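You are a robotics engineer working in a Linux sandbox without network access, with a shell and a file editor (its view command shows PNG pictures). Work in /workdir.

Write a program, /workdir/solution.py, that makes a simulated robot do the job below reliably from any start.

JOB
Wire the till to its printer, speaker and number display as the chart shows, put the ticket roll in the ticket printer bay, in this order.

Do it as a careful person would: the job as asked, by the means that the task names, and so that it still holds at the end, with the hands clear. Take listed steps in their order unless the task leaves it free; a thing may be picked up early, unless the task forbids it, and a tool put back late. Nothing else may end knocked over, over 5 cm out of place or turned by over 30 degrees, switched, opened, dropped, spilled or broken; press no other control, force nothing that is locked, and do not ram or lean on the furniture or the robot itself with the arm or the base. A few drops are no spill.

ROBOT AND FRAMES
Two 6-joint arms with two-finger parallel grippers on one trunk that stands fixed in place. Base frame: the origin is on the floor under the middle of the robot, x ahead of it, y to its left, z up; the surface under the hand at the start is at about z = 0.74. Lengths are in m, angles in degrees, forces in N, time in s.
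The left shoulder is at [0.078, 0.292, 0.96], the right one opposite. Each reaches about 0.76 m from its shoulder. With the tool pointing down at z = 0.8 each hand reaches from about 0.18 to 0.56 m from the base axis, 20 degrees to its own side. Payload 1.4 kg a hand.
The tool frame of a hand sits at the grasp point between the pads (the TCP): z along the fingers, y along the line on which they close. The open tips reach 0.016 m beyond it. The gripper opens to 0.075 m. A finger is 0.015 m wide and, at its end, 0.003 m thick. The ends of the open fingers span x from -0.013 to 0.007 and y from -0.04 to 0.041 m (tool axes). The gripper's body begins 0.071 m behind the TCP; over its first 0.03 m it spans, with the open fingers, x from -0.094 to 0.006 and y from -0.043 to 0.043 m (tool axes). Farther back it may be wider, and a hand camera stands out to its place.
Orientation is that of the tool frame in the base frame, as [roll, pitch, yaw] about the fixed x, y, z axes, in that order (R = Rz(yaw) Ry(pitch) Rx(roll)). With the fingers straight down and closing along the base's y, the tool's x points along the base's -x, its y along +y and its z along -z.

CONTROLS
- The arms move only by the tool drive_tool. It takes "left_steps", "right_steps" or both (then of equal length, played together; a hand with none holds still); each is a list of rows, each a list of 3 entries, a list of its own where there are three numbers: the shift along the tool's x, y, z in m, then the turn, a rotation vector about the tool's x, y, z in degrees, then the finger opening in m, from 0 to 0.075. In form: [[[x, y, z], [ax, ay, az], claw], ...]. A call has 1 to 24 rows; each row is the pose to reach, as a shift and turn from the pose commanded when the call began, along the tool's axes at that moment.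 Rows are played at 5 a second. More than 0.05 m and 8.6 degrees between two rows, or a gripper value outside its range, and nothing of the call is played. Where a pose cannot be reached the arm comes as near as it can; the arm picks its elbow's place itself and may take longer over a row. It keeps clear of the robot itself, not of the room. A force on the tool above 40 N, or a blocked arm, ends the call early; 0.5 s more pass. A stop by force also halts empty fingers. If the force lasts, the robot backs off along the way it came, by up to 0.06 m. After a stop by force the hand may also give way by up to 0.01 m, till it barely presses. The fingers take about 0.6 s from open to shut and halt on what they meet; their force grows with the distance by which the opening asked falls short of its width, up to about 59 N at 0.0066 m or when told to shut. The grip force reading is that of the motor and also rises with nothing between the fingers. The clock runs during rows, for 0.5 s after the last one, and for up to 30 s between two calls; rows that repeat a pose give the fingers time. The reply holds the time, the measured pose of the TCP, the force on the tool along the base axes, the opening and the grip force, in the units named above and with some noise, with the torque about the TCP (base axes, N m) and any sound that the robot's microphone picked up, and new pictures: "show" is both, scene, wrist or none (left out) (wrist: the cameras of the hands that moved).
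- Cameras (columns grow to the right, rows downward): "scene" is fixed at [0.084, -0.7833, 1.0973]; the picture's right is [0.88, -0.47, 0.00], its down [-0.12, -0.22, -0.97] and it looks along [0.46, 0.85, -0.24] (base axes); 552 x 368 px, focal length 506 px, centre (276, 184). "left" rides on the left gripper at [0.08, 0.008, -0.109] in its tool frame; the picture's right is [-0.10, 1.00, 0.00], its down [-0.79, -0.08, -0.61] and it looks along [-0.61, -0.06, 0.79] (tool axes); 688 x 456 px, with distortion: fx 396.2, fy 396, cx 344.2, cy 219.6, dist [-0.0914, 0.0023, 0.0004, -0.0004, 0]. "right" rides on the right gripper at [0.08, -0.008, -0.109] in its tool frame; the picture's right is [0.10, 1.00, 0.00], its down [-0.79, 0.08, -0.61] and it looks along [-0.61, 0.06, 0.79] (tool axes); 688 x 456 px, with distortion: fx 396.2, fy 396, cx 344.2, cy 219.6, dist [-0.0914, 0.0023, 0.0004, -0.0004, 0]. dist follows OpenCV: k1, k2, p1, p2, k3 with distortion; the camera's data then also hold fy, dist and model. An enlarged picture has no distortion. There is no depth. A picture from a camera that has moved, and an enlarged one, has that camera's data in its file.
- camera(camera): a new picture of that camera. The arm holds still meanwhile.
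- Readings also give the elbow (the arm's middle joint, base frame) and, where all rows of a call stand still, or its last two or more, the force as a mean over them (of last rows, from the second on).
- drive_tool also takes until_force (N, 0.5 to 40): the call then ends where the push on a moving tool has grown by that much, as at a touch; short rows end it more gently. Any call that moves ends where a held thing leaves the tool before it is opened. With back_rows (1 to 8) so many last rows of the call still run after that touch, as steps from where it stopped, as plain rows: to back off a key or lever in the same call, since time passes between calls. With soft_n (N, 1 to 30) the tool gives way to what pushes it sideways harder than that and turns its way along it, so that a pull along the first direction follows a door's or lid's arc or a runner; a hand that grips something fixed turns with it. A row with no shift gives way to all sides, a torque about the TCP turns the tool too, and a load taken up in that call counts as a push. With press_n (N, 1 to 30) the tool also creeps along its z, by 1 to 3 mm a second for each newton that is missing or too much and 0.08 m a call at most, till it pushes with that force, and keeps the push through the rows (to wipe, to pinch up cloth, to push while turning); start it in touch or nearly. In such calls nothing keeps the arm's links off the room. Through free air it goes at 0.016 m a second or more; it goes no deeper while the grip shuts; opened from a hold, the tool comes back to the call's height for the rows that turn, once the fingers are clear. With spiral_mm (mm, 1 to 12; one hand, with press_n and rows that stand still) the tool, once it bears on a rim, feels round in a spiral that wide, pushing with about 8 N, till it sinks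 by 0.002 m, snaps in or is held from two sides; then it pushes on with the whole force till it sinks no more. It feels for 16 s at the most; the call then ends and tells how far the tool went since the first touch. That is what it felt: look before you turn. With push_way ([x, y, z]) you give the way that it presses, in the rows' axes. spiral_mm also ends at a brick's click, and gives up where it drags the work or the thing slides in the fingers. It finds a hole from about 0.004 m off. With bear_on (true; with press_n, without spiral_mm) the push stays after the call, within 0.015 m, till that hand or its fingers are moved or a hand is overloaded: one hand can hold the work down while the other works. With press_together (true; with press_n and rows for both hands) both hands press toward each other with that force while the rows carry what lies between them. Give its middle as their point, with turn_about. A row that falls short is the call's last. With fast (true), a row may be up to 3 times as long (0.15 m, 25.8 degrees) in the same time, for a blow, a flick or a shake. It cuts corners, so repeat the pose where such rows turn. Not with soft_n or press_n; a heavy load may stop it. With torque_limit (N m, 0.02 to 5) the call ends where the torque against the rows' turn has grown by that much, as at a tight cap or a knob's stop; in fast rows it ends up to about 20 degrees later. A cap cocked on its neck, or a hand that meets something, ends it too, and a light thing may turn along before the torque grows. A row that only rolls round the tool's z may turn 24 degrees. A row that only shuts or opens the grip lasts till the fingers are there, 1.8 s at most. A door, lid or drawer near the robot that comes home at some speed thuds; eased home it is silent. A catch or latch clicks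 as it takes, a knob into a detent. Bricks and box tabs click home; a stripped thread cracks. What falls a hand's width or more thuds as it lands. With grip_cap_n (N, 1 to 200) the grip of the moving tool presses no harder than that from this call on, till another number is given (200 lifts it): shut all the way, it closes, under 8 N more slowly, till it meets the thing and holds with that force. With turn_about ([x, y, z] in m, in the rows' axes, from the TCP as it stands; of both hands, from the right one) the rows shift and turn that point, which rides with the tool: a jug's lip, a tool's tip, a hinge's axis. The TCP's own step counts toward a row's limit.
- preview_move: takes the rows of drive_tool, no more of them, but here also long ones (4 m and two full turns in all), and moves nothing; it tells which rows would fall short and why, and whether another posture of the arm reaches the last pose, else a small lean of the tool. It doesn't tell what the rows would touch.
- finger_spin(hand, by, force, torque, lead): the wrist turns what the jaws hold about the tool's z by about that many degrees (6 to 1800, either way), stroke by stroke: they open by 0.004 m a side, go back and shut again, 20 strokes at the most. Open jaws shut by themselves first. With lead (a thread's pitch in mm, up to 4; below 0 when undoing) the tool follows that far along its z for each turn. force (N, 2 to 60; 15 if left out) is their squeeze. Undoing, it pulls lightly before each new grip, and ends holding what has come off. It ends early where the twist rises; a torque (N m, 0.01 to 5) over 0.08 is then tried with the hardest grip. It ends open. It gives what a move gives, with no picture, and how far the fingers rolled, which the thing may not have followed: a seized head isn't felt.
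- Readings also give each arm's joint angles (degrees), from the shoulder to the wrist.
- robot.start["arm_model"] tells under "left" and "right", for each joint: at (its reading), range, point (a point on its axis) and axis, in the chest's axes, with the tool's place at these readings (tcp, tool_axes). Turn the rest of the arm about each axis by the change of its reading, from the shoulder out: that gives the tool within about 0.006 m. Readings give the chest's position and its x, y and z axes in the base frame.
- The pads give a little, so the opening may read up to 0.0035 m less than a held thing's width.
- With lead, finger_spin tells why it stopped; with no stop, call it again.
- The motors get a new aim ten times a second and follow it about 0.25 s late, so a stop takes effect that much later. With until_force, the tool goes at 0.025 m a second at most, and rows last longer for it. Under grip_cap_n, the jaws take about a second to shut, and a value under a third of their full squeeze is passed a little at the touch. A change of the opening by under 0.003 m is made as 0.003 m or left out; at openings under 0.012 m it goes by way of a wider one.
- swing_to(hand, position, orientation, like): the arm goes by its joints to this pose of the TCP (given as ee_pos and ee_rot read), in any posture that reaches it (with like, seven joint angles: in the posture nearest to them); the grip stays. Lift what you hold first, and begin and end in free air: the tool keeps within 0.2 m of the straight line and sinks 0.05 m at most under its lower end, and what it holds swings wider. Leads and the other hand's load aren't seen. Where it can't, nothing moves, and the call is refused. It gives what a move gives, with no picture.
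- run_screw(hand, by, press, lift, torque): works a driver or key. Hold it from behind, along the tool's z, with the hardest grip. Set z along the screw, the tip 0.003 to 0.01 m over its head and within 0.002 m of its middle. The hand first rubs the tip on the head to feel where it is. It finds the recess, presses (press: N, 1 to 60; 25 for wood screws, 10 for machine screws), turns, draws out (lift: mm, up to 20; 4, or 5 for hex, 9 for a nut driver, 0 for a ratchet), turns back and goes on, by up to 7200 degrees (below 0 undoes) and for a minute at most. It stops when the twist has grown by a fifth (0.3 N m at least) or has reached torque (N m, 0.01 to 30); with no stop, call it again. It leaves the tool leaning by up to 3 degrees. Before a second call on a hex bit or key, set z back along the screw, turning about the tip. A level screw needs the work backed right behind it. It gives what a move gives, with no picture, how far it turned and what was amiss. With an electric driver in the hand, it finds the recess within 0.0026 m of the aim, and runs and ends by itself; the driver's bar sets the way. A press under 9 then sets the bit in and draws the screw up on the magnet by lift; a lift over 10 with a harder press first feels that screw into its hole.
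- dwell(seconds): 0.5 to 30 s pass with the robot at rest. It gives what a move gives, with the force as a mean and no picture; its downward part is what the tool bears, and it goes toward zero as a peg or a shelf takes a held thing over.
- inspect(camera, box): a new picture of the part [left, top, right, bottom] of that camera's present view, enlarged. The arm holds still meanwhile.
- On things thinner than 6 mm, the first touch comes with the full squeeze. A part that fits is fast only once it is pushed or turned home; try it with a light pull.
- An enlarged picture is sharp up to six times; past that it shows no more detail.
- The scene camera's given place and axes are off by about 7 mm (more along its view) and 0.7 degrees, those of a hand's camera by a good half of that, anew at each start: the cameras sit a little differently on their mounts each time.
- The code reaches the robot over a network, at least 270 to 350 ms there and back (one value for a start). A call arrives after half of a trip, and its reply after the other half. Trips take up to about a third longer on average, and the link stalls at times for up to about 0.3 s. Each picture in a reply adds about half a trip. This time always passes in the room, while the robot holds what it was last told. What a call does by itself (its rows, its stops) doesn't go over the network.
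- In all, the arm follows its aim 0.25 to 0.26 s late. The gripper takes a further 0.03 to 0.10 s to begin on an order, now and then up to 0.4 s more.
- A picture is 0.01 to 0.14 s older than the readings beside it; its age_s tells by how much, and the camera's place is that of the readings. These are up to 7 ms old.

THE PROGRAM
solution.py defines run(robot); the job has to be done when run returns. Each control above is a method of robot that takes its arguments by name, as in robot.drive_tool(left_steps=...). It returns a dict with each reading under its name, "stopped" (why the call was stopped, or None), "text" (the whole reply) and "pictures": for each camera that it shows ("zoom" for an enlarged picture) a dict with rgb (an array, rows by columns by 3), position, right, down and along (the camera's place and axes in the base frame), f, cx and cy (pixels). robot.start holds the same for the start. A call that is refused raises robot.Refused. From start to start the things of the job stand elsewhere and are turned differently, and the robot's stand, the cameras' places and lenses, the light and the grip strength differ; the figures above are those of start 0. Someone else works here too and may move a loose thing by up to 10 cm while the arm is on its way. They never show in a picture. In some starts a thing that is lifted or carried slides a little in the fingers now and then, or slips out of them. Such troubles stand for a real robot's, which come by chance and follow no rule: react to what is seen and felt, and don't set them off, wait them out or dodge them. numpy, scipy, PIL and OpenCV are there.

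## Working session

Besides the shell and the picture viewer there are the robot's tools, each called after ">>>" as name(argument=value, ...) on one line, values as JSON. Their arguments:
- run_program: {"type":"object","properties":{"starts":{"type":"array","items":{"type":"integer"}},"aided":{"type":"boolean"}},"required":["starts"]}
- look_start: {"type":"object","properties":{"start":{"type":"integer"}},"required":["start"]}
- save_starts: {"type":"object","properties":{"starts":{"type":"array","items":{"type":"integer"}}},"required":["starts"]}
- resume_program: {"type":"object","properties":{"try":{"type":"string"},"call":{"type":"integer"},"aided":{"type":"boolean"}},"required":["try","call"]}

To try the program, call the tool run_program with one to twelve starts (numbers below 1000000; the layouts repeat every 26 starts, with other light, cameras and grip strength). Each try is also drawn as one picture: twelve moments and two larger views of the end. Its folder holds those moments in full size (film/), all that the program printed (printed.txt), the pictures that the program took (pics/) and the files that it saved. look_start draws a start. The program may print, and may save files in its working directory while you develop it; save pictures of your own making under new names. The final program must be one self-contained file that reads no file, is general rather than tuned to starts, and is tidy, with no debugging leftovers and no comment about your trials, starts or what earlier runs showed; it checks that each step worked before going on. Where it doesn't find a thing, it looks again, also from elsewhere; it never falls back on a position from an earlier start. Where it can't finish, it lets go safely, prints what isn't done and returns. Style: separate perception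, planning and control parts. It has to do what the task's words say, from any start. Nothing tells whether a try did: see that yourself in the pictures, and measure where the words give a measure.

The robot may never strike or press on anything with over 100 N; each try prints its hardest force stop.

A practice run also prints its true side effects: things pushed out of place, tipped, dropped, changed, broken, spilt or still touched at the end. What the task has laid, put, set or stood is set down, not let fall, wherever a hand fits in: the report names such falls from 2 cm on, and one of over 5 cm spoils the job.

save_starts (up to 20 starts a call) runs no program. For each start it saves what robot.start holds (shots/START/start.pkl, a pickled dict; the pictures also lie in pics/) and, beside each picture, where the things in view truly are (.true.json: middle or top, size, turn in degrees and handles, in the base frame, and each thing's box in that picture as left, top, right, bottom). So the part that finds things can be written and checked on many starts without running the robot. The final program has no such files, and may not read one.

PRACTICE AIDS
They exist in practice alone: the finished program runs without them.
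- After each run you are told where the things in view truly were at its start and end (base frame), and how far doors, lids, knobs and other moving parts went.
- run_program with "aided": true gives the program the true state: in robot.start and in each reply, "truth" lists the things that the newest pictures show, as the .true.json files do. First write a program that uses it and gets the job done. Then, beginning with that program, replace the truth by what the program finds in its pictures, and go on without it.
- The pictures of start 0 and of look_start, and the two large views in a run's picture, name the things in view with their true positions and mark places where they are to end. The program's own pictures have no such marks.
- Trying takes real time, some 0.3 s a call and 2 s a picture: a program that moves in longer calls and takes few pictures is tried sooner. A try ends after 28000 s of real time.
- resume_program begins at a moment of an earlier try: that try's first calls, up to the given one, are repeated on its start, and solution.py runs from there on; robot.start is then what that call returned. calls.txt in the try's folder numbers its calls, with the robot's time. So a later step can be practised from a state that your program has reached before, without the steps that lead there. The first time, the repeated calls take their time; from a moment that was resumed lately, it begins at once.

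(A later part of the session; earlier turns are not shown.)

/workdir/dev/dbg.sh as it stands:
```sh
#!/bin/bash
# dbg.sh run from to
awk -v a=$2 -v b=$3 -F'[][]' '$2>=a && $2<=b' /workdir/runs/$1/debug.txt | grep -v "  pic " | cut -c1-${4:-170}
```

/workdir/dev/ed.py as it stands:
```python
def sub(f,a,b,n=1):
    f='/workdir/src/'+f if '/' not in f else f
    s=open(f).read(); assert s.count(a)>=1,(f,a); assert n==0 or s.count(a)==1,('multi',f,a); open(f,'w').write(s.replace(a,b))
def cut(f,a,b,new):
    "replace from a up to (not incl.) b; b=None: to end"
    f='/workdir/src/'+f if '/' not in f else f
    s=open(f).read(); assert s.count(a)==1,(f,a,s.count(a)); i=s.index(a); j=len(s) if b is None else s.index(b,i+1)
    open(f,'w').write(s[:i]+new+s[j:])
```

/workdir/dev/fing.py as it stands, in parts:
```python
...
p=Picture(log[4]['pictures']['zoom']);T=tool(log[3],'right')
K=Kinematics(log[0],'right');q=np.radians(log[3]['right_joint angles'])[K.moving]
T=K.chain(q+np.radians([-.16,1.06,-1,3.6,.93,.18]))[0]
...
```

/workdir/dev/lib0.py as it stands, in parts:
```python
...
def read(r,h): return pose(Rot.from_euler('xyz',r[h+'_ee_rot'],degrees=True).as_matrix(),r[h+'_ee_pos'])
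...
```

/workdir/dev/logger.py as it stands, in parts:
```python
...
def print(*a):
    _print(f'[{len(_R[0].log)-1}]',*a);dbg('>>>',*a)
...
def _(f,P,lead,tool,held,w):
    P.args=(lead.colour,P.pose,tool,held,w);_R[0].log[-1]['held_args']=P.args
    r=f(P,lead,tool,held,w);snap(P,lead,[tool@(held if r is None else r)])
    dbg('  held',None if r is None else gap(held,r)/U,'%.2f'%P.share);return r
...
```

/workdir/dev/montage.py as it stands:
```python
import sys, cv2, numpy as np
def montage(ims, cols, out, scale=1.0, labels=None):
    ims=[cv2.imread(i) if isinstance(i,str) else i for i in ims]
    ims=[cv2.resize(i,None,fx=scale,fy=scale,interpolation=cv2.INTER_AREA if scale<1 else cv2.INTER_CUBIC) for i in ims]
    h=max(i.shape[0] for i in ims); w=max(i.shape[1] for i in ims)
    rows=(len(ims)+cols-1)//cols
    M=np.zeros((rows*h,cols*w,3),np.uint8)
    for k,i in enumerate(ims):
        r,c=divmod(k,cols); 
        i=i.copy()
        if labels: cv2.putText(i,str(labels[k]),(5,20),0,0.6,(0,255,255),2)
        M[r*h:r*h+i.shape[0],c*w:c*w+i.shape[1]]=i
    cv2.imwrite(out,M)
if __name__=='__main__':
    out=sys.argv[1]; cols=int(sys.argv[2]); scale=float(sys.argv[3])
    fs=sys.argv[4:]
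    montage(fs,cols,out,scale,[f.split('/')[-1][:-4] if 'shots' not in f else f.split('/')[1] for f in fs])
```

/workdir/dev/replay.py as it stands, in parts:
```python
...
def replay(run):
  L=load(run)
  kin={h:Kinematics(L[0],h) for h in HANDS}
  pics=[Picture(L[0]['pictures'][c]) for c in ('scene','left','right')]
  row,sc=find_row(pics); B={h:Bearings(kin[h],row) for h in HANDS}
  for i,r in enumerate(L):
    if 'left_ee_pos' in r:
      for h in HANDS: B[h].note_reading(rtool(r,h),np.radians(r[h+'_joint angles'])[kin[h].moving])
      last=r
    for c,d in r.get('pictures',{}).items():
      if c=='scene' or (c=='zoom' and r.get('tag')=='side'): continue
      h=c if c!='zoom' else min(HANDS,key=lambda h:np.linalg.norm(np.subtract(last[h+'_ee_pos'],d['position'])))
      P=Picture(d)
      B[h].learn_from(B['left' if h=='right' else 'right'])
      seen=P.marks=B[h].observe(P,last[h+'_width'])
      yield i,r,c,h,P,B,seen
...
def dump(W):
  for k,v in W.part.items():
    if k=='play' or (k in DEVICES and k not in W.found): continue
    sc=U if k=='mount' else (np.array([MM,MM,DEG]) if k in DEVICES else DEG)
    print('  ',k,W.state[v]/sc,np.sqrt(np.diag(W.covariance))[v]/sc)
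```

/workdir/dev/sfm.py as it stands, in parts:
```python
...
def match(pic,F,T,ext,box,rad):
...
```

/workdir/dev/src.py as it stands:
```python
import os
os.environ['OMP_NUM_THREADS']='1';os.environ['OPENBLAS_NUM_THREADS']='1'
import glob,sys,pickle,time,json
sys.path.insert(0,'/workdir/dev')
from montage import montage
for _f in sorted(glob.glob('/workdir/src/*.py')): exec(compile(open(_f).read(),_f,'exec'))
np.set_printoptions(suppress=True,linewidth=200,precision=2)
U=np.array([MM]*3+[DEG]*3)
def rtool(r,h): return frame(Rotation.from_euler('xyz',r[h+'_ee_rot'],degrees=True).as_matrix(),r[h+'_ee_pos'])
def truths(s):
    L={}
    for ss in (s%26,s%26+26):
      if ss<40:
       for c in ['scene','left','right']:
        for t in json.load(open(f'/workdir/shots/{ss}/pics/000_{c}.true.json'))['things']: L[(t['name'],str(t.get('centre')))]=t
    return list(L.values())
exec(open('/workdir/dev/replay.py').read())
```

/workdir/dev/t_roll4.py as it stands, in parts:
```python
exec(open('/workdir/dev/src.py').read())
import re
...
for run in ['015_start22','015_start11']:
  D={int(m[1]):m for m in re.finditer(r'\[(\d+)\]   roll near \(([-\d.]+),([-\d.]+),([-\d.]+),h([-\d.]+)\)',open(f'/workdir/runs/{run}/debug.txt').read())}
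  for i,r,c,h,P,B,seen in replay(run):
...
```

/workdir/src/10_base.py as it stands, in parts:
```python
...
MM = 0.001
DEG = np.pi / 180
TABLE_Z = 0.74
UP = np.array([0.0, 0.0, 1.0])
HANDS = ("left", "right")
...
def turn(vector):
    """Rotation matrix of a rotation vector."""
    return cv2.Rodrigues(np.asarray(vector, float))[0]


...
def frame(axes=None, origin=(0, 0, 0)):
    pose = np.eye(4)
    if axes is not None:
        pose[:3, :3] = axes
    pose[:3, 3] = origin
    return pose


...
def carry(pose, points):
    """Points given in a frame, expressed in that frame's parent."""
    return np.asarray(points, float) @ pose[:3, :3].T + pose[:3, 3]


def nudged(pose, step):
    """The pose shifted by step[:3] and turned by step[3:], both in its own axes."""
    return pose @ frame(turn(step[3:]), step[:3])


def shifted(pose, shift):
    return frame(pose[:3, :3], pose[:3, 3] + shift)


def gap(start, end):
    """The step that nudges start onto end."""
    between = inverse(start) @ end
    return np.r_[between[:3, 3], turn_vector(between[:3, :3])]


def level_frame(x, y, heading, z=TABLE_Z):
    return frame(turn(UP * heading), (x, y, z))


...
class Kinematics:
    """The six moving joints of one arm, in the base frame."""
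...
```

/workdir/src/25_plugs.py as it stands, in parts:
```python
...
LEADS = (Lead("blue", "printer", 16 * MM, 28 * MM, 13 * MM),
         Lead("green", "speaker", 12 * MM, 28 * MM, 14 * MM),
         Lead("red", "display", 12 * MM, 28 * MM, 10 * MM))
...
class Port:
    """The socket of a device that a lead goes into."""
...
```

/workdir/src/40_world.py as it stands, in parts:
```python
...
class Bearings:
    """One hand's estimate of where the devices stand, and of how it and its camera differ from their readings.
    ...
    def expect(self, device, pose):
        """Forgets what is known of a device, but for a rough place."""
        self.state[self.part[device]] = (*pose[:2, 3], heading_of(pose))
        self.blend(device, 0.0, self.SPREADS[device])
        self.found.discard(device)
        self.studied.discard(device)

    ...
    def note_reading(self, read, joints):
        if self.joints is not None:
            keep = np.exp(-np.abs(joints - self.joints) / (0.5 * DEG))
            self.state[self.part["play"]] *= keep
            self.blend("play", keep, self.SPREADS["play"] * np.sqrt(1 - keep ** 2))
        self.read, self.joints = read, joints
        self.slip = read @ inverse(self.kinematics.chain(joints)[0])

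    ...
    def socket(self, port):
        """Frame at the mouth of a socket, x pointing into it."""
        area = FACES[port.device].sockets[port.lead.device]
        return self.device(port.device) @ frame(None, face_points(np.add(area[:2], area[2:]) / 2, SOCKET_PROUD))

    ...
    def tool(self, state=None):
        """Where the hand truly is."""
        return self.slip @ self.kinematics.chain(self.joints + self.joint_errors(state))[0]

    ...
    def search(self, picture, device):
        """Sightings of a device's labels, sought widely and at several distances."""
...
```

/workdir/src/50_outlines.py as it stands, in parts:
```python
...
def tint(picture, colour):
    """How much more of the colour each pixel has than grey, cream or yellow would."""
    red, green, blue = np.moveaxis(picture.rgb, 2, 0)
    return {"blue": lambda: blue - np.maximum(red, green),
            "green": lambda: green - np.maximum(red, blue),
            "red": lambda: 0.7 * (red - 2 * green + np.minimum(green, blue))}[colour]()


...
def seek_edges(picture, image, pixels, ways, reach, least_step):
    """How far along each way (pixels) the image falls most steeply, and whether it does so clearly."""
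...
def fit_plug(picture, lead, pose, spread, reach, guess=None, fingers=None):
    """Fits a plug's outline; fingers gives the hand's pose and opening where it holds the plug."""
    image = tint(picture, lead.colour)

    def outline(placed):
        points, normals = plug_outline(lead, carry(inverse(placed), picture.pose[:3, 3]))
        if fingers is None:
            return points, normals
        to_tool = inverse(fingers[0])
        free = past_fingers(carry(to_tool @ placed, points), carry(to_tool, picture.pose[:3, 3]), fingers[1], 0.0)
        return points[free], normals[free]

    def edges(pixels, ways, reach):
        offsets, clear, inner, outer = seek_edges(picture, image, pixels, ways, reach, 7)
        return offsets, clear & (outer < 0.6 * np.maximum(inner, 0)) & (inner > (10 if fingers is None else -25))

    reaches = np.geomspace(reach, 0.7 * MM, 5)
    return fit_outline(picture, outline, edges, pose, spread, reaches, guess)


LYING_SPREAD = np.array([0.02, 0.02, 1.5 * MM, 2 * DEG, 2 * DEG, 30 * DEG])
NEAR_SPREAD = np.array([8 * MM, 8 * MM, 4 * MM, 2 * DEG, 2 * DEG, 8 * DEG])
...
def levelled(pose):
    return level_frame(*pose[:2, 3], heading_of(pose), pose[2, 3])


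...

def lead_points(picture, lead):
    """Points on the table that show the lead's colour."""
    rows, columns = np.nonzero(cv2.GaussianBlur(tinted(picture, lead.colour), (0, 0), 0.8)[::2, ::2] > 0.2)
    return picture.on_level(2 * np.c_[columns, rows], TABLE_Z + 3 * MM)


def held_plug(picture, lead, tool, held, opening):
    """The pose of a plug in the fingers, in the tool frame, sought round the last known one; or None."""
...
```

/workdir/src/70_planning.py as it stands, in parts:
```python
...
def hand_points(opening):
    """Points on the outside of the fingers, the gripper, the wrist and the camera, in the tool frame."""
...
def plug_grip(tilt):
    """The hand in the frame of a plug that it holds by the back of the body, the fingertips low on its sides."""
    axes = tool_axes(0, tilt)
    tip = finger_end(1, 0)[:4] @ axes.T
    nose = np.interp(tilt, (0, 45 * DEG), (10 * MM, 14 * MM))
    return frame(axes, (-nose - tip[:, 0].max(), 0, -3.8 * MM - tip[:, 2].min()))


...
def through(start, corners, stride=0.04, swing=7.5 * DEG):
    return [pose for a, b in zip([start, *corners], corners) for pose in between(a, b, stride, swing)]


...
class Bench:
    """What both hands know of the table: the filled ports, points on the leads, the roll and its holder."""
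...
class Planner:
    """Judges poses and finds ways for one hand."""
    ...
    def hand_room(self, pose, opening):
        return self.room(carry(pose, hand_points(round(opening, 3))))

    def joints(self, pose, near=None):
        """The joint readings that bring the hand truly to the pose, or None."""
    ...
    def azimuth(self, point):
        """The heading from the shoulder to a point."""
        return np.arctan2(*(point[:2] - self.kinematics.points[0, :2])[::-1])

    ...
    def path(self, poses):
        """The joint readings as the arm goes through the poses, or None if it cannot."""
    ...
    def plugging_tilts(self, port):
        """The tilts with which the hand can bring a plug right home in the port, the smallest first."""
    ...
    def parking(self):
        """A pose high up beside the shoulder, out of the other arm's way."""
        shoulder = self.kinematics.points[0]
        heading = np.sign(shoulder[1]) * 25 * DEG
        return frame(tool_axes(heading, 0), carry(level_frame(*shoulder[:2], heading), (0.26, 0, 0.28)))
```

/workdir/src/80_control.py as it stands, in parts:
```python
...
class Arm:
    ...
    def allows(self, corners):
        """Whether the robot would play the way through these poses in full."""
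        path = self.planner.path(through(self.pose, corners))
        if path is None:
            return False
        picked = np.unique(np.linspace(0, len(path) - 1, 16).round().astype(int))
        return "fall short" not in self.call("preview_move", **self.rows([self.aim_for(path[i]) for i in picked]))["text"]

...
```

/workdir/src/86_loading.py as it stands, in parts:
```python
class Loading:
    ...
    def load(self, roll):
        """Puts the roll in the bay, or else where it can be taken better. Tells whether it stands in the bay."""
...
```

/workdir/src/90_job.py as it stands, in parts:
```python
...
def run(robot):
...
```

View /workdir/dev/m0.png

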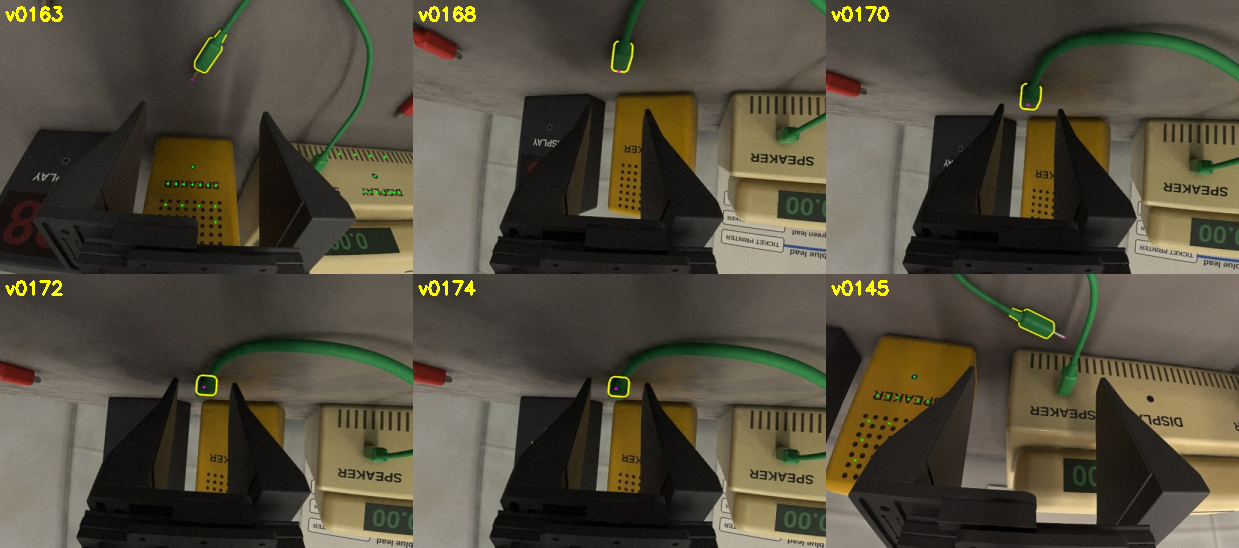

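```bash
cd /workdir && dev/dbg.sh 016_start10 0 72 130 | grep -v standing | head -20; echo; dev/dbg.sh 016_start24 218 365 130 | grep -E "PICK|near|picked|held|>>>|SIGHT|RELAY" | head -36; echo; dev/dbg.sh 016_start22 117 215 130 | grep -vE "PUSH|STUDY|device" | head -30
```

```text
[11]   lying blue ['(440,135,749.1,h-15)']
[14]   lying blue ['(463,147,748.3,h-17)']
[17]   lying blue ['(399,-35,747.9,h-17)']
[17] STUDY left the blue lead into the till
[23]  device (462,-94,740.0,h6) off [-0.   0.7  0.3  4.4  0.6 -0.3] mount [ 2.2 -0.6  1.9  0.1 -0.2 -0.1]
[26]   lying blue []
[29]   lying blue ['(370,4,746.0,h-16)', '(418,166,747.1,h-17)']
[30] PICK left the blue lead into the till (370,4,746.0,h-16) tilt 40
[34]   near (369,4,746.6,h-16) 0.98 true [0.377, 0.008, 0.746] -107.0 90
[36]   near (368,3,746.7,h-16) 0.53 true [0.377, 0.008, 0.746] -107.0 90
[38]   near (367,3,747.4,h-17) 0.44 true [0.377, 0.008, 0.746] -107.0 90
[38] >>> Trying again, as the blue plug is not between the fingers.
[45]   lying blue ['(389,-3,745.0,h-20)']
[51]   lying blue ['(368,8,746.8,h-17)', '(418,169,746.8,h-17)']
[53] STUDY right the blue lead into the till
[59]  device (483,-99,740.0,h5) off [ 0.  -0.2  0.2 -0.2  0.9 -2.5] mount [ 5.2 -6.  -6.9 -0.3 -0.   0.5]
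[62]   lying blue ['(395,0,744.6,h-18)', '(447,163,745.4,h-18)']
[63] PICK right the blue lead into the till (395,0,744.6,h-18) tilt 40
[67]   near (394,1,745.4,h-17) 0.92 true [0.377, 0.008, 0.746] -107.0 90
[69]   near (394,1,745.7,h-18) 0.71 true [0.377, 0.008, 0.746] -107.0 90

[218] >>> Plugged the red lead into the till.
[233] PICK right the red lead into the display (475,-67,743.9,h22) tilt 48
[237]   near (475,-66,745.3,h23) 0.83 true [0.467, -0.076, 0.746] -67.0 90
[239]   near (476,-66,745.7,h23) 0.77 true [0.467, -0.076, 0.746] -67.0 90
[241]   near (478,-64,745.9,h23) 0.64 true [0.467, -0.076, 0.746] -67.0 90
[243]   near (475,-66,746.1,h23) 0.67 true [0.467, -0.076, 0.746] -67.0 90
[245]  picked w 0.0108 [-0.8  0.   1.4  0.1 -0.6  0.1]
[249]   held [-3.4  0.4 -0.9  0.1  0.2  0.2] 1.00
[249]  SIGHT [-23.7   1.4  -0.6   0.1   0.3   0.5] true [0.487, -0.164, 0.784] -89.0 90
[251]   held [-0.3 -0.2  0.2  0.4  0.1  0. ] 0.97
[251] >>> Trying again, as the red plug is held too short to go home.
[269] PICK right the red lead into the display (461,-161,744.2,h2) tilt 48
[273]   near (461,-161,745.1,h1) 0.89 true [0.452, -0.164, 0.746] -89.0 90
[275]   near (461,-161,745.7,h1) 0.84 true [0.452, -0.164, 0.746] -89.0 90
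[277]   near (466,-160,745.5,h2) 0.79 true [0.452, -0.164, 0.746] -89.0 90
[279]   near (467,-160,745.4,h1) 0.67 true [0.452, -0.164, 0.746] -89.0 90
[281]  picked w 0.0108 [ 0.6  0.  -1.7 -0.1  0.3 -1.1]
[285]   held [-7.  -0.1  1.7  0.6 -0.7  0.9] 1.00
[285] >>> Trying again, as the red plug is held too short to go home.
[302] PICK right the red lead into the display (463,-163,743.2,h1) tilt 48
[306]   near (463,-163,744.9,h1) 0.92 true [0.452, -0.167, 0.746] -89.0 90
[308]   near (461,-164,745.8,h1) 0.80 true [0.452, -0.167, 0.746] -89.0 90
[310]   near (468,-162,745.5,h2) 0.78 true [0.452, -0.167, 0.746] -89.0 90
[312]   near (466,-162,745.5,h3) 0.72 true [0.452, -0.167, 0.746] -89.0 90
[314]  picked w 0.0108 [-2.1  0.  -1.2  0.   0.4  1. ]
[318]   held [-5.7 -0.1  0.9  0.2 -0.  -1.2] 1.00
[318] >>> Trying again, as the red plug is held too short to go home.
[338] PICK left the red lead into the display (469,-166,747.3,h3) tilt 52
[342]   near (462,-160,748.1,h8) 0.28 true [0.451, -0.166, 0.746] -89.0 90
[342] >>> Trying again, as the red plug is not between the fingers.
[359] PICK left the red lead into the display (467,-167,747.1,h3) tilt 52
[363]   near (467,-167,747.1,h3) 0.00 true [0.451, -0.166, 0.746] -89.0 90
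[363] >>> Trying again, as the red plug is not between the fingers.

[117] >>> Plugged the green lead into the till.
[122]   lying green ['(364,-251,745.4,h-14)']
[143]   lying green ['(379,-261,744.7,h-17)']
[144] PICK right the green lead into the speaker (379,-261,744.7,h-17) tilt 48
[148]   near (384,-261,744.7,h-17) 0.93 true [0.362, -0.256, 0.746] -106.0 90
[150]   near (384,-260,745.9,h-16) 0.85 true [0.362, -0.256, 0.746] -106.0 90
[152]   near (383,-260,745.9,h-16) 0.60 true [0.362, -0.256, 0.746] -106.0 90
[154]  picked w 0.011 [-0.8  0.  -0.7  0.3 -0.   0.9]
[157] >>> Trying again, as no free way for the right hand.
[184]   lying green ['(310,-283,744.3,h-57)']
[196]   lying green ['(314,-284,745.9,h-58)']
[197] PICK right the green lead into the speaker (314,-284,745.9,h-58) tilt 48
[201]   near (314,-286,745.4,h-58) 0.99 true [0.301, -0.274, 0.746] -147.0 90
[203]   near (312,-286,746.2,h-59) 0.88 true [0.301, -0.274, 0.746] -147.0 90
[205]   near (313,-288,742.9,h-58) 0.88 true [0.301, -0.274, 0.746] -147.0 90
[207]   near (315,-288,743.7,h-55) 0.87 true [0.301, -0.274, 0.746] -147.0 90
[209]  picked w 0.0106 [ 1.8  0.  -2.5  0.5  0.5  2.8]
[212] >>> Trying again, as no free way for the right hand.
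```

```bash
cd /workdir && python - <<'E'
import cv2,numpy as np
def crop(run,n,x=344,y=170,w=230,h=170):
    im=cv2.imread(f'/workdir/runs/{run}/v{n:04d}.jpg')[y-h//2:y+h//2,x-w//2:x+w//2]
    im=cv2.resize(im,None,fx=1.7,fy=1.7,interpolation=cv2.INTER_CUBIC);cv2.putText(im,f'{run[4:]} {n}',(4,16),0,0.6,(0,255,255));return im
R=[[crop('016_start10',n,y=140) for n in (34,36,38,71)],[crop('016_start24',n,y=150) for n in (273,275,277,279)],[crop('016_start24',342,y=120),crop('016_start24',363,y=120),crop('016_start16',170,y=160),crop('016_start16',172,y=170)]]
cv2.imwrite('/workdir/dev/m0.png',np.vstack([np.hstack(r) for r in R]))
E
```

```text
(no output)
```

View /workdir/dev/m0.png

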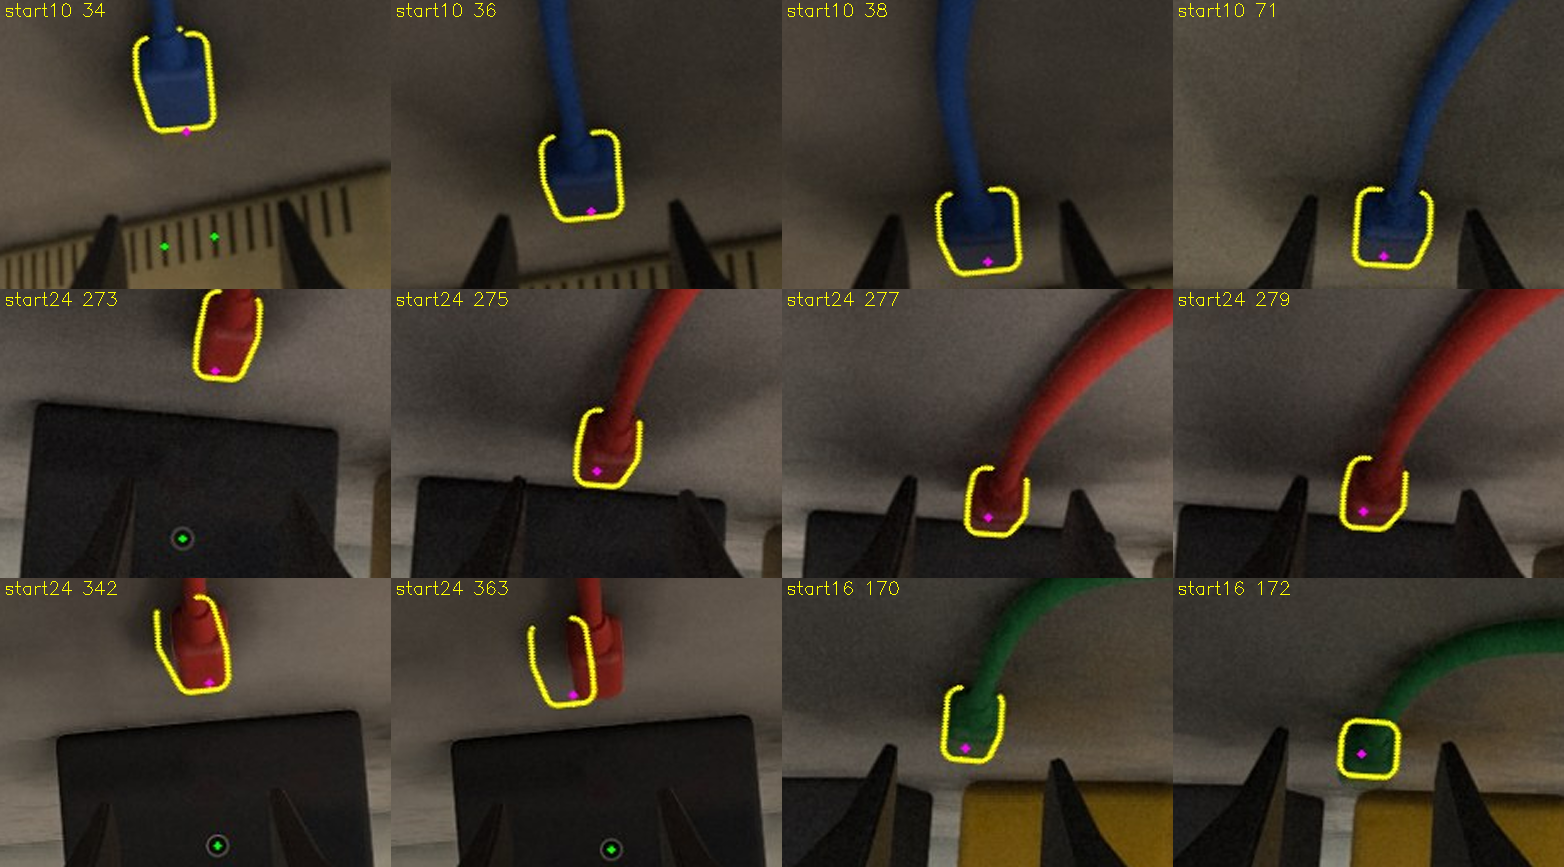

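```bash
cd /workdir && cat > dev/mk_picks.py <<'E'
exec(open('/workdir/dev/src.py').read())
import re,copy
out=[]
for run in sys.argv[1:]:
  picks=[];cur=None;last=None
  for l in open(f'/workdir/runs/{run}/debug.txt'):
    m=re.match(r'\[(\d+)\] (.*)',l)
    if not m: continue
    i,t=int(m[1]),m[2]
    if t.startswith('  lying'): last=i
    if t.startswith('PICK'):
      q=re.search(r'the (\w+) lead.*\(([-\d.]+),([-\d.]+),([-\d.]+),h([-\d.]+)\) tilt (.*)',t)
      cur=dict(run=run,colour=q[1],pose=level_frame(float(q[2])*MM,float(q[3])*MM,float(q[5])*DEG,float(q[4])*MM),tilt=float(q[6]),over=last,near=[],held=None);picks.append(cur)
    if t.startswith('  near'): cur['near'].append(i)
    if t.startswith('  held') and cur['held'] is None: cur['held']=i
  picks=[p for p in picks if p['near']][:9]
  need={i for p in picks for i in [p['over'],p['held'],*p['near']]};pics={}
  for i,r,c,h,P,B,seen in replay(run):
    if i in need:
      P.rgb=P.rgb.astype(np.uint8);del P.grey;P.tool=B[h].tool();P.args=r.get('held_args');pics[i]=P
    if i>max(n for n in need if n): break
  for p in picks: p['pics']={i:pics[i] for i in [p['over'],p['held'],*p['near']] if i}
  out+=picks;print(run,len(picks))
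pickle.dump(out,open('/workdir/dev/picks.pkl','wb'))
E
rm -f dev/sfm.pkl; time python dev/mk_picks.py 016_start{1,5,10,16,22,24}
cat > dev/t_pick.py <<'E'
exec(open('/workdir/dev/src.py').read())
D=pickle.load(open('/workdir/dev/picks.pkl','rb'))
for p in D:
  for P in p['pics'].values(): P.rgb=P.rgb.astype(np.float32)
if len(sys.argv)>1: exec(open(sys.argv[1]).read())
for p in D:
  lead=[l for l in LEADS if l.colour==p['colour']][0];X=p['pics']
  plug,sh=fit_plug(X[p['over']],lead,p['pose'],LYING_SPREAD,4*MM);plug=levelled(plug);est=[(plug,sh)]
  for k,i in enumerate(p['near']):
    plug,sh=near_fit(X[i],lead,plug,k) if 'near_fit' in globals() else fit_plug(X[i],lead,plug,NEAR_SPREAD,4*MM);plug=levelled(plug);est.append((plug,sh))
  ref=est[-1][0];tag=' '
  if p['held']:
    P=X[p['held']];_,P.pose,tool,held,w=P.args
    h=held_plug(P,lead,tool,held,w)
    if h is not None: ref=X[p['near'][-1]].tool@h;tag='*'
  print(p['run'][9:],p['colour'][0],p['near'][0],tag,' | '.join('%4.1f %4.1f %4.1f %2.0f'%(*gap(ref,e)[[0,1,2]]/MM,s*99) for e,s in est))
E
python dev/t_pick.py
```

```text
016_start1 3
016_start5 4
016_start10 8
016_start16 9
016_start22 9
016_start24 9
1 b 23 * -2.3 -0.4  2.3 85 | -2.2 -0.9  1.0 97 | -1.6  0.1  0.5 92 | -1.1 -0.4  0.3 98
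1 b 67 * -2.5  0.1  1.4 85 | -2.4  0.2  0.8 94 | -1.6  0.1  0.3 91 | -0.7  0.1  0.3 91 |  0.1  0.0  0.1 87
1 g 109 *  1.9 -0.2 -1.8 85 |  1.1 -0.4 -0.0 92 |  2.7 -0.2 -0.1 87 |  1.0 -0.1  0.6 70
5 b 23 *  0.2  0.8 -2.2 73 | -0.7  0.7 -0.8 99 | -0.7  0.3 -1.1 84 | -1.5  1.0 -0.8 76
5 b 67 * -0.3 -1.2  0.2 93 | -1.2 -1.3  0.7 96 | -1.0 -0.3  0.3 87 | -0.2  0.2 -0.1 88 | -1.2 -0.3  0.4 79
5 g 109 *  3.3  1.4 -3.7 92 |  2.4  0.7 -1.4 97 |  1.2  1.0 -0.5 96 |  1.6  1.0 -0.4 91
5 g 152 * -2.0  1.1 -0.7 99 |  3.5 -0.8 -1.0 96 |  1.8 -0.7 -0.2 99 | -0.0  0.3 -0.1 97 |  2.5 -0.2 -0.0 99
10 b 34    1.2  1.8 -0.4 73 |  1.0  1.5 -0.5 91 | -0.4  0.2  0.4 46 |  0.0  0.0  0.0 41
10 b 67    3.0 -1.4 -0.8 84 |  2.1 -1.0  0.0 93 |  0.9 -0.8  0.5 69 |  0.0  0.0  0.0 43
10 b 88    0.6 -0.5 -0.8 90 |  1.2 -0.6 -0.3 88 |  0.5 -0.4 -0.1 78 |  0.0  0.0  0.0 56
10 b 111    1.8  1.3 -0.3 90 |  1.8  0.5  0.0 93 | -0.5 -0.8 -0.2 41 |  0.0  0.0  0.0 40
10 b 136    1.0  2.0  0.2 88 |  0.9  1.2  0.5 93 | -1.3 -0.0 -0.1 57 |  0.0  0.0  0.0 50
10 b 161    0.2  2.0  0.1 85 | -0.3  1.4  0.6 92 | -1.5 -0.2 -0.0 54 |  0.0  0.0  0.0 42
10 b 183    1.6 -0.2 -1.2 86 |  4.3 -0.0 -1.6 82 |  1.6 -0.2 -0.4 67 |  0.0  0.0  0.0 52
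10 b 204    0.1 -0.2 -1.1 93 | -0.9 -0.4  0.5 89 | -0.3 -0.5  0.1 68 |  0.0  0.0  0.0 43
16 b 22 *  3.9  0.4 -4.4 78 |  0.0 -0.5 -2.0 97 | -0.2 -0.7 -2.2 98 | -0.5 -0.8 -2.4 92
16 b 64 *  2.6 -0.8 -1.8 96 | -0.3 -0.5  1.0 87 |  0.4 -0.5 -0.1 91 |  0.5 -0.8 -0.2 95
16 g 105   -0.2  1.2 -0.4 98 | -0.3  0.7  0.5 96 | -0.1 -0.2  0.5 95 |  0.0  0.0  0.0 90
16 g 126 * -0.3  0.9 -0.8 97 |  0.4  0.9 -0.6 90 |  0.8  0.6 -0.6 95 |  1.1  0.4 -0.3 84 | -1.8  0.9  0.3 77
16 g 168   -5.5  2.3  3.4 85 | -2.3  1.9  3.4 89 | -4.3  0.5  4.2 75 |  2.9  0.5  0.1 70 |  0.0  0.0  0.0 73
16 g 193   -4.1  2.4  2.6 79 | -2.4  0.9  3.8 89 | -1.8  0.2  3.8 78 |  2.7  0.5 -0.1 81 |  0.0  0.0  0.0 76
16 g 218   -4.3  2.8  3.1 81 | -0.8  1.8  3.5 93 | -1.4  0.9  3.7 86 | -0.2  0.9  0.9 78 |  0.0  0.0  0.0 84
16 g 243 * -1.5  1.6  1.2 91 |  0.7  1.3  1.0 93 |  0.0 -0.1  1.9 81 |  2.8 -0.0 -1.8 79 |  2.0  1.9 -2.3 75
16 g 288   -1.9 -0.3  3.0 94 |  0.1 -1.7  3.5 93 | -1.1 -2.3  4.0 73 |  1.0 -1.8  0.6 73 |  0.0  0.0  0.0 68
22 b 19 * -1.6 -1.2  0.9 90 | -0.5 -1.2  0.2 89 | -0.7 -1.1  0.1 85 | -1.3 -1.5  0.1 79
22 b 56 *  0.8  1.4 -1.5 93 | -1.2 -0.5 -0.4 93 | -0.4 -0.8 -0.7 96 | -1.1 -0.9 -0.3 92
22 g 94 * -1.7  0.3 -0.5 89 | -1.6 -0.4 -0.3 92 | -1.4 -0.3  0.1 83 |  0.4 -0.8  0.0 89
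22 g 148    5.0 -0.4 -4.0 66 |  3.3 -0.7 -0.3 86 |  2.0 -0.5  0.1 71 |  0.0  0.0  0.0 52
22 g 201   -3.7  3.5  2.2 90 | -1.4  0.7  1.6 92 | -1.8 -0.2  2.3 79 |  0.3 -0.7 -0.9 84 |  0.0  0.0  0.0 87
22 g 253   -4.0 -0.7  2.1 89 | -2.7 -1.0  2.1 82 | -2.5 -0.7  2.7 87 |  0.0  0.0  0.0 84
22 g 309   -4.7 -0.1  2.8 94 | -2.2 -0.1  2.1 95 | -3.1 -0.2  2.9 92 | -0.7 -0.0 -0.2 84 |  0.0  0.0  0.0 84
22 g 368   -7.2 -0.1  4.1 94 | -6.7 -1.9  3.7 86 | -3.8 -1.2  3.1 89 |  0.8  0.1 -0.2 80 |  0.0  0.0  0.0 81
22 g 430   -7.4 -0.6  3.8 93 | -6.6 -1.4  3.4 89 | -5.1 -0.3  2.9 86 | -2.5 -0.1  0.4 85 |  0.0  0.0  0.0 81
24 b 22 * -1.2  1.0 -1.4 94 | -2.3  1.5 -0.3 98 | -3.0  1.8 -0.3 96 | -2.8  1.5  0.0 99
24 b 63 * -0.5 -1.0  0.0 86 | -0.4 -0.8  0.3 98 |  0.0 -0.7  0.0 84 | -1.8 -0.9  0.4 73
24 g 103 * -1.2  1.3 -1.6 98 | -0.6  1.7 -1.0 93 |  0.4  1.7 -1.0 91 |  0.5  2.0 -0.7 80
24 g 145 *  0.9  1.3 -1.4 93 |  4.2  0.5 -1.6 71 |  1.7 -1.2 -0.2 73 |  5.0  0.1 -3.6 73 | -6.0  0.5 -2.1 60
24 r 196 * -1.4 -1.0 -4.6 97 |  2.5 -2.0 -2.5 87 |  0.5 -0.2 -2.0 92 |  1.8 -0.3 -2.1 92
24 r 237 *  3.6 -2.3 -1.9 93 |  2.9 -0.6  0.3 85 |  3.6 -0.6  0.6 82 |  7.2  0.1  0.5 58 |  5.8 -0.9  0.6 65
24 r 273 *  1.8 -3.3 -3.8 78 |  2.5 -3.2 -2.4 82 |  1.3 -2.9 -1.5 81 |  5.6 -2.8 -1.6 69 |  8.1 -2.2 -2.0 75
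24 r 306 *  2.5 -1.0 -2.9 90 |  3.7 -0.9 -1.9 85 |  1.5 -0.9 -0.8 77 |  5.9 -0.2 -0.8 77 |  6.7  0.5 -1.0 70
24 r 342   -1.2 -6.0  2.0 96 |  0.0  0.0  0.0 99
real	2m19.327s
user	2m14.039s
sys	0m2.334s
```

```bash
cd /workdir && python - <<'E'
exec(open('/workdir/dev/ed.py').read())
o='50_outlines.py'
sub(o,'''    image = tint(picture, lead.colour)

    def outline(placed):
        points, normals = plug_outline''','''    image = cv2.GaussianBlur(tint(picture, lead.colour), (0, 0), 0.6)

    def outline(placed):
        points, normals = plug_outline''')
sub(o,'''        offsets, clear, inner, outer = seek_edges(picture, image, pixels, ways, reach, 7)
        return offsets, clear & (outer < 0.6 * np.maximum(inner, 0)) & (inner > (10 if fingers is None else -25))
''','''        offsets, clear, inner, outer = seek_edges(picture, image, pixels, ways, reach, 3)
        level = np.clip(0.15 * np.percentile(inner, 85), 3, 7)
        coloured = inner > (level if fingers is None else -25)
        return offsets, clear & coloured & (inner - outer > level) & (outer < 0.6 * np.maximum(inner, 0))
''')
sub(o,'''def lead_points(''','''def plug_near(picture, lead, pose):
    """The pose of a lying plug if it is seen close to this one, else None."""
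    def fit(x, y):
        return fit_plug(picture, lead, pose, NEAR_SPREAD, 4 * MM, nudged(pose, (x, y, 0, 0, 0, 0)))

    plug, share = fit(0, 0)
    if share < 0.7:
        starts = itertools.product(np.array([-12, 0, 12]) * MM, np.array([-12, -6, 0, 6, 12]) * MM)
        plug, share = max(itertools.starmap(fit, starts), key=lambda entry: entry[1])
    return levelled(plug) if share > 0.6 else None


def lead_points(''')
E
cat > dev/v5.py <<'E'
def near_fit(P,lead,plug,k):
  if k>1: return plug,0
  q=plug_near(P,lead,plug)
  return (plug,0) if q is None else fit_plug(P,lead,q,NEAR_SPREAD,1*MM)
E
python dev/t_pick.py dev/v5.py | cut -d'|' -f1-3
```

```text
1 b 23 * -2.2 -0.5  1.9 92 | -2.0 -0.9  0.8 99 | -1.2  0.1  0.3 98 
1 b 67 * -2.2  0.1  1.0 92 | -1.9  0.1  0.5 97 | -1.1  0.1  0.2 99 
1 g 109 *  1.9 -0.1 -1.8 89 |  1.2 -0.3 -0.1 98 |  2.4 -0.3 -0.1 84 
5 b 23 *  0.2  0.8 -2.5 76 | -0.5  0.7 -0.9 98 |  0.0  0.3 -1.3 91 
5 b 67 * -0.1 -1.2 -0.1 98 | -1.0 -1.3  0.6 97 | -1.6 -0.1  0.5 88 
5 g 109 *  3.4  1.4 -3.7 95 |  2.5  0.7 -1.4 99 |  1.6  1.0 -0.7 96 
5 g 152 * -2.0  1.1 -0.7 99 |  4.2 -0.8 -1.2 96 |  1.5 -0.7 -0.1 97 
10 b 34    0.6  1.8 -0.5 88 |  0.1  1.3 -0.1 96 |  0.0  0.0  0.0 94 
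10 b 67    1.1 -1.0 -1.1 90 |  0.2 -0.5 -0.2 97 |  0.0  0.0  0.0 88 
10 b 88   -0.1 -0.3 -0.9 99 |  0.7 -0.2 -0.4 93 |  0.0  0.0  0.0 93 
10 b 111    0.3  2.1  0.0 96 |  0.4  1.3  0.5 96 |  0.0  0.0  0.0 86 
10 b 136   -1.7  1.9  1.2 95 | -1.9  1.1  1.6 98 |  0.0  0.0  0.0 85 
10 b 161    0.1  2.1  0.7 96 | -0.1  1.4  1.2 95 |  0.0  0.0  0.0 95 
10 b 183   -0.5 -0.1 -0.8 94 |  3.1  0.1 -1.5 86 |  0.0  0.0  0.0 87 
10 b 204   -3.7 -0.3 -0.2 96 | -4.4 -0.4  1.4 89 |  0.0  0.0  0.0 88 
16 b 22 *  3.8  0.3 -4.5 80 |  0.2 -0.5 -2.1 98 |  0.2 -0.7 -2.4 99 
16 b 64 *  2.6 -0.8 -1.8 99 |  0.2 -0.5  0.7 95 |  0.7 -0.6 -0.3 98 
16 g 105   -0.1  1.3 -1.1 99 | -0.1  0.9 -0.2 97 |  0.0  0.0  0.0 95 
16 g 126 *  0.0  1.0 -1.3 95 |  0.9  0.9 -0.8 89 |  1.4  0.6 -0.8 99 
16 g 168   -2.1  1.9 -0.7 90 |  0.5  1.5 -0.4 92 |  0.0  0.0  0.0 86 
16 g 193   -2.0  2.2 -1.2 81 | -0.1  0.7 -0.2 92 |  0.0  0.0  0.0 83 
16 g 218   -5.1  2.0 -0.2 82 | -1.2  1.0  0.1 91 |  0.0  0.0  0.0 93 
16 g 243 * -1.1  1.6  1.0 96 |  1.2  1.3  0.9 93 |  1.0 -0.2  1.7 89 
16 g 288   -0.5  2.0 -1.2 94 |  1.6  0.8 -0.6 93 |  0.0  0.0  0.0 87 
22 b 19 * -1.1 -1.2  0.5 91 | -0.4 -1.2  0.1 92 | -0.0 -1.1 -0.1 96 
22 b 56 *  1.1  1.4 -1.7 97 | -0.7 -0.5 -0.6 94 | -0.4 -0.8 -0.6 95 
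22 g 94 * -1.5  0.3 -0.6 96 | -1.8 -0.4 -0.2 91 | -1.0 -0.3 -0.0 97 
22 g 148    3.0  0.0 -4.1 65 |  0.9 -0.2 -0.4 89 |  0.0  0.0  0.0 87 
22 g 201   -1.2  3.7 -0.5 92 |  1.0  1.0 -0.8 93 |  0.0  0.0  0.0 82 
22 g 253   -1.7  0.1 -0.4 97 | -0.4 -0.2 -0.5 79 |  0.0  0.0  0.0 86 
22 g 309   -1.1  0.2 -0.2 96 |  2.2  0.3 -1.2 92 |  0.0  0.0  0.0 86 
22 g 368   -4.2  1.2  1.2 97 | -3.9 -0.8  0.8 83 |  0.0  0.0  0.0 94 
22 g 430   -2.9 -0.3  1.0 95 | -2.3 -1.3  0.7 88 |  0.0  0.0  0.0 87 
24 b 22 * -1.0  1.0 -1.8 99 | -2.1  1.4 -0.4 99 | -2.6  1.7 -0.4 98 
24 b 63 *  0.1 -1.1 -0.5 97 |  0.1 -0.8  0.0 98 |  1.0 -0.8 -0.3 92 
24 g 103 * -1.2  1.3 -1.7 98 | -0.6  1.7 -1.1 94 |  0.6  1.8 -1.1 95 
24 g 145 *  0.9  1.3 -1.4 96 |  3.9  0.4 -1.5 81 |  1.9 -1.3 -0.2 85 
24 r 196 * -1.2 -1.0 -4.9 98 |  2.7 -2.0 -2.6 89 |  0.8 -0.2 -2.1 92 
24 r 237 *  3.9 -2.3 -2.1 94 |  2.8 -0.5  0.4 85 |  3.5 -0.6  0.6 88 
24 r 273 *  2.2 -3.2 -4.3 81 |  2.6 -3.0 -2.5 81 |  0.5 -3.1 -1.4 78 
24 r 306 *  2.8 -0.9 -3.3 93 |  3.7 -0.9 -1.9 85 |  1.7 -0.9 -0.9 81 
24 r 342   -1.2 -6.1  2.0 99 |  0.0  0.0  0.0 99
```

```bash
cd /workdir && cat > dev/t_way.py <<'E'
exec(open('/workdir/dev/src.py').read())
def state(run,upto):
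  L=load(run)
  for i,r,c,h,P,B,seen in replay(run):
    if i>upto-12 and not any(q.get('pictures') for q in L[i+1:upto+1]): break
  r=[q for q in L[:upto+1] if 'left_ee_pos' in q][-1]
  for h in HANDS: B[h].note_reading(rtool(r,h),np.radians(r[h+'_joint angles'])[B[h].kinematics.moving])
  return B,r,L
B,r,L=state('016_start5',178)
bench=Bench(filled={Port('till',LEADS[0]),Port('printer',LEADS[0]),Port('till',LEADS[1]),Port('speaker',LEADS[1])})
p=Planner(B['right'],bench);print(r['right_joint angles'],r['right_width'],p.hand_room(B['right'].tool(),0.026),p.parking(),p.hand_room(p.parking(),0.026))
for lift in (0,0.03,0.1):
  cs=[shifted(B['right'].tool(),lift*UP),p.parking()]
  print([round(p.hand_room(q,0.026)*1000) for q in through(B['right'].tool(),cs,0.015)][:30], p.path(through(B['right'].tool(),cs)) is not None)
B,r,L=state('016_start22',157)
for i in range(152,159): print(i,L[i]['call'][0],L[i]['text'][:400] if L[i]['call'][0]=='preview_move' else L[i].get('right_joint angles'))
p=Planner(B['right'],Bench());port=Port('speaker',LEADS[1]);print(xy:=B['right'].socket(port),np.degrees(list(p.plugging_tilts(port))))
for d in (0,-0.02,-0.035,-0.05): print(np.degrees(p.joints(B['right'].socket(port)@frame(None,(d,0,0))@plug_grip(48*DEG))))
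E
python dev/t_way.py
```

```text
[25.9, 29.5, 0.0, 116.6, -8.5, 108.5, 21.7] 0.0258 0.01960410252946199 [[-0.91  0.42  0.    0.3 ]
 [ 0.42  0.91  0.   -0.41]
 [ 0.    0.   -1.    1.02]
 [ 0.    0.    0.    1.  ]] 0.2515597888445665
[20, 27, 36, 47, 59, 68, 76, 83, 92, 98, 105, 113, 122, 131, 139, 148, 158, 165, 172, 179, 186, 194, 202, 211, 220, 230, 241, 252] False
[31, 31, 39, 47, 55, 63, 71, 79, 89, 96, 104, 113, 122, 131, 140, 149, 159, 168, 177, 185, 191, 197, 205, 213, 222, 231, 241, 252] False
[31, 31, 31, 31, 32, 39, 48, 57, 66, 75, 82, 90, 99, 107, 115, 125, 134, 144, 153, 162, 172, 181, 191, 200, 209, 214, 220, 226, 234, 242] False
152 drive_tool [19.9, 23.4, 0.0, 159.7, -43.5, 115.3, 24.3]
153 drive_tool [19.5, 23.4, 0.0, 160.1, -44.1, 114.5, 23.9]
154 drive_tool [19.4, 8.5, 0.0, 159.3, -28.4, 114.4, 23.8]
155 preview_move right hand would fall short: row 3, 4 (row 3: the arm would meet the robot's body; short by 0.017 m and 5.0 degrees; no clear posture reaches the last pose from here; it does with the tool turned by [-8.0, 7.0, -11.0] degrees about the base axes)
156 preview_move right hand would fall short: row 2, 3, 4, 5, 6 (row 2: the arm would meet the robot's body; short by 0.011 m and 3.0 degrees; no clear posture reaches the last pose from here; it does with the tool turned by [-8.0, 7.0, -11.0] degrees about the base axes)
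157 preview_move right hand would fall short: row 4, 5, 6 (row 4: the arm would meet the robot's body; short by 0.017 m and 5.0 degrees; no clear posture reaches the last pose from here; it does with the tool turned by [-8.0, 7.0, -11.0] degrees about the base axes)
158 preview_move right hand would fall short: row 2, 3, 4, 5 (row 2: the arm would meet the robot's body; short by 0.016 m and 4.0 degrees; no clear posture reaches the last pose from here; it does with the tool turned by [-8.0, 7.0, -11.0] degrees about the base axes)
[[ 0.72  0.69  0.    0.33]
 [-0.69  0.72  0.   -0.36]
 [ 0.    0.    1.    0.79]
 [ 0.    0.    0.    1.  ]] [48. 52.]
[  7.78   1.17 164.95 -17.85 124.81  39.72]
[ 13.02  -1.54 166.49 -13.33 127.64  45.26]
[ 17.41  -3.36 167.19  -9.03 129.8   50.24]
[ 22.19  -4.79 167.44  -4.01 131.88  56.  ]
```

```bash
cd /workdir && cat > dev/t_22.py <<'E'
exec(open('/workdir/dev/src.py').read())
S=pickle.load(open('/workdir/shots/22/start.pkl','rb'))
printer=level_frame(0.703-0.0495*.7071,-0.052+0.0495*.7071,-45*DEG)
B=Bearings(Kinematics(S,'right'),printer@frame(None,(0,-0.255,0)))
for d,y in (('printer',0),('speaker',-0.49),('display',-0.625)): B.expect(d,printer@frame(None,(0,y,0)))
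B.note_reading(rtool(S,'right'),np.radians(S['right_joint angles'])[B.kinematics.moving])
p=Planner(B,Bench())
print(B.kinematics.points,B.kinematics.tool[:3,3])
for port in (Port('speaker',LEADS[1]),Port('display',LEADS[2])):
  print(port,B.socket(port)[:3,3])
  for t in (0,10,20,30,36,42,48):
    row=''
    for f in range(-75,76,15):
      home=B.socket(port)@frame(turn([f*DEG,0,0]))@plug_grip(t*DEG)
      room=min(p.hand_room(home,0.012),carry(home,hand_points(0.012))[:,2].min()-TABLE_Z)
      seed=np.r_[p.azimuth(home[:3,3]) * B.kinematics.axes[0, 2], np.radians([30, 100, 20, 90, 0])]
      q=p.joints(shifted(home,-0.03*B.socket(port)[:3,0]),seed)
      row+='%4.0f/%s '%(room*1000,'---' if q is None else '%3.0f'%(q[2]/DEG))
    print('%2d'%t,row)
E
python dev/t_22.py
```

```text
[[ 0.06 -0.3   0.92]
 [ 0.08 -0.3   0.96]
 [ 0.1  -0.29  1.22]
 [ 0.35 -0.25  1.25]
 [ 0.39 -0.25  1.17]
 [ 0.35 -0.25  1.14]] [ 0.3  -0.25  1.  ]
the green lead into the speaker [ 0.32 -0.36  0.79]
 0  -40/---  -25/ 87  -31/100  -34/113  -34/124  -34/133  -34/141  -34/145  -31/147  -22/144  -18/135 
10  -41/---  -26/ 93  -23/107  -25/120  -30/132  -30/142  -30/150  -25/156  -23/158  -19/157  -19/151 
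20  -38/---  -24/ 99  -22/113  -16/127  -20/139  -20/150  -20/159  -16/166  -16/170  -14/169  -14/165 
30  -27/---  -17/106   -8/119   -6/133  -11/146   -9/157  -11/168  -15/---  -19/---  -19/---  -19/--- 
36  -21/ 96  -16/109   -2/123   -2/137   -5/149   -2/161   -5/172   -9/---  -19/---  -19/---  -19/--- 
42   -9/100   -9/113    4/126    3/140    2/153    4/165    2/---   -5/---   -9/---   -9/---   -9/--- 
48    3/104    3/117   12/130   10/143   11/156   14/168   11/---    3/---    3/---    3/---    3/--- 
the red lead into the display [ 0.23 -0.46  0.79]
 0  -27/108  -27/119  -22/129  -18/136  -18/141  -18/143  -18/141  -18/137  -18/130  -18/121  -18/110 
10  -27/115  -27/127  -26/137  -19/145  -19/150  -19/152  -19/151  -19/147  -19/139  -19/129  -14/117 
20  -34/122  -34/134  -30/146  -20/154  -20/160  -20/162  -20/161  -20/156  -20/148  -11/137   -8/124 
30  -25/128  -24/142  -21/154  -12/163  -17/169  -13/172  -17/170  -12/165  -13/156   -3/145    2/131 
36  -21/132  -19/146  -14/159   -8/169  -10/---   -7/---  -10/---   -8/171   -8/161    3/149    9/135 
42   -9/136   -9/151   -9/164   -4/174   -3/---   -0/---   -3/---   -4/---   -2/166   12/154   14/139 
48    3/140    3/155    3/168    3/---    5/---    8/---    5/---    3/---    5/171   14/158   14/143 
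```

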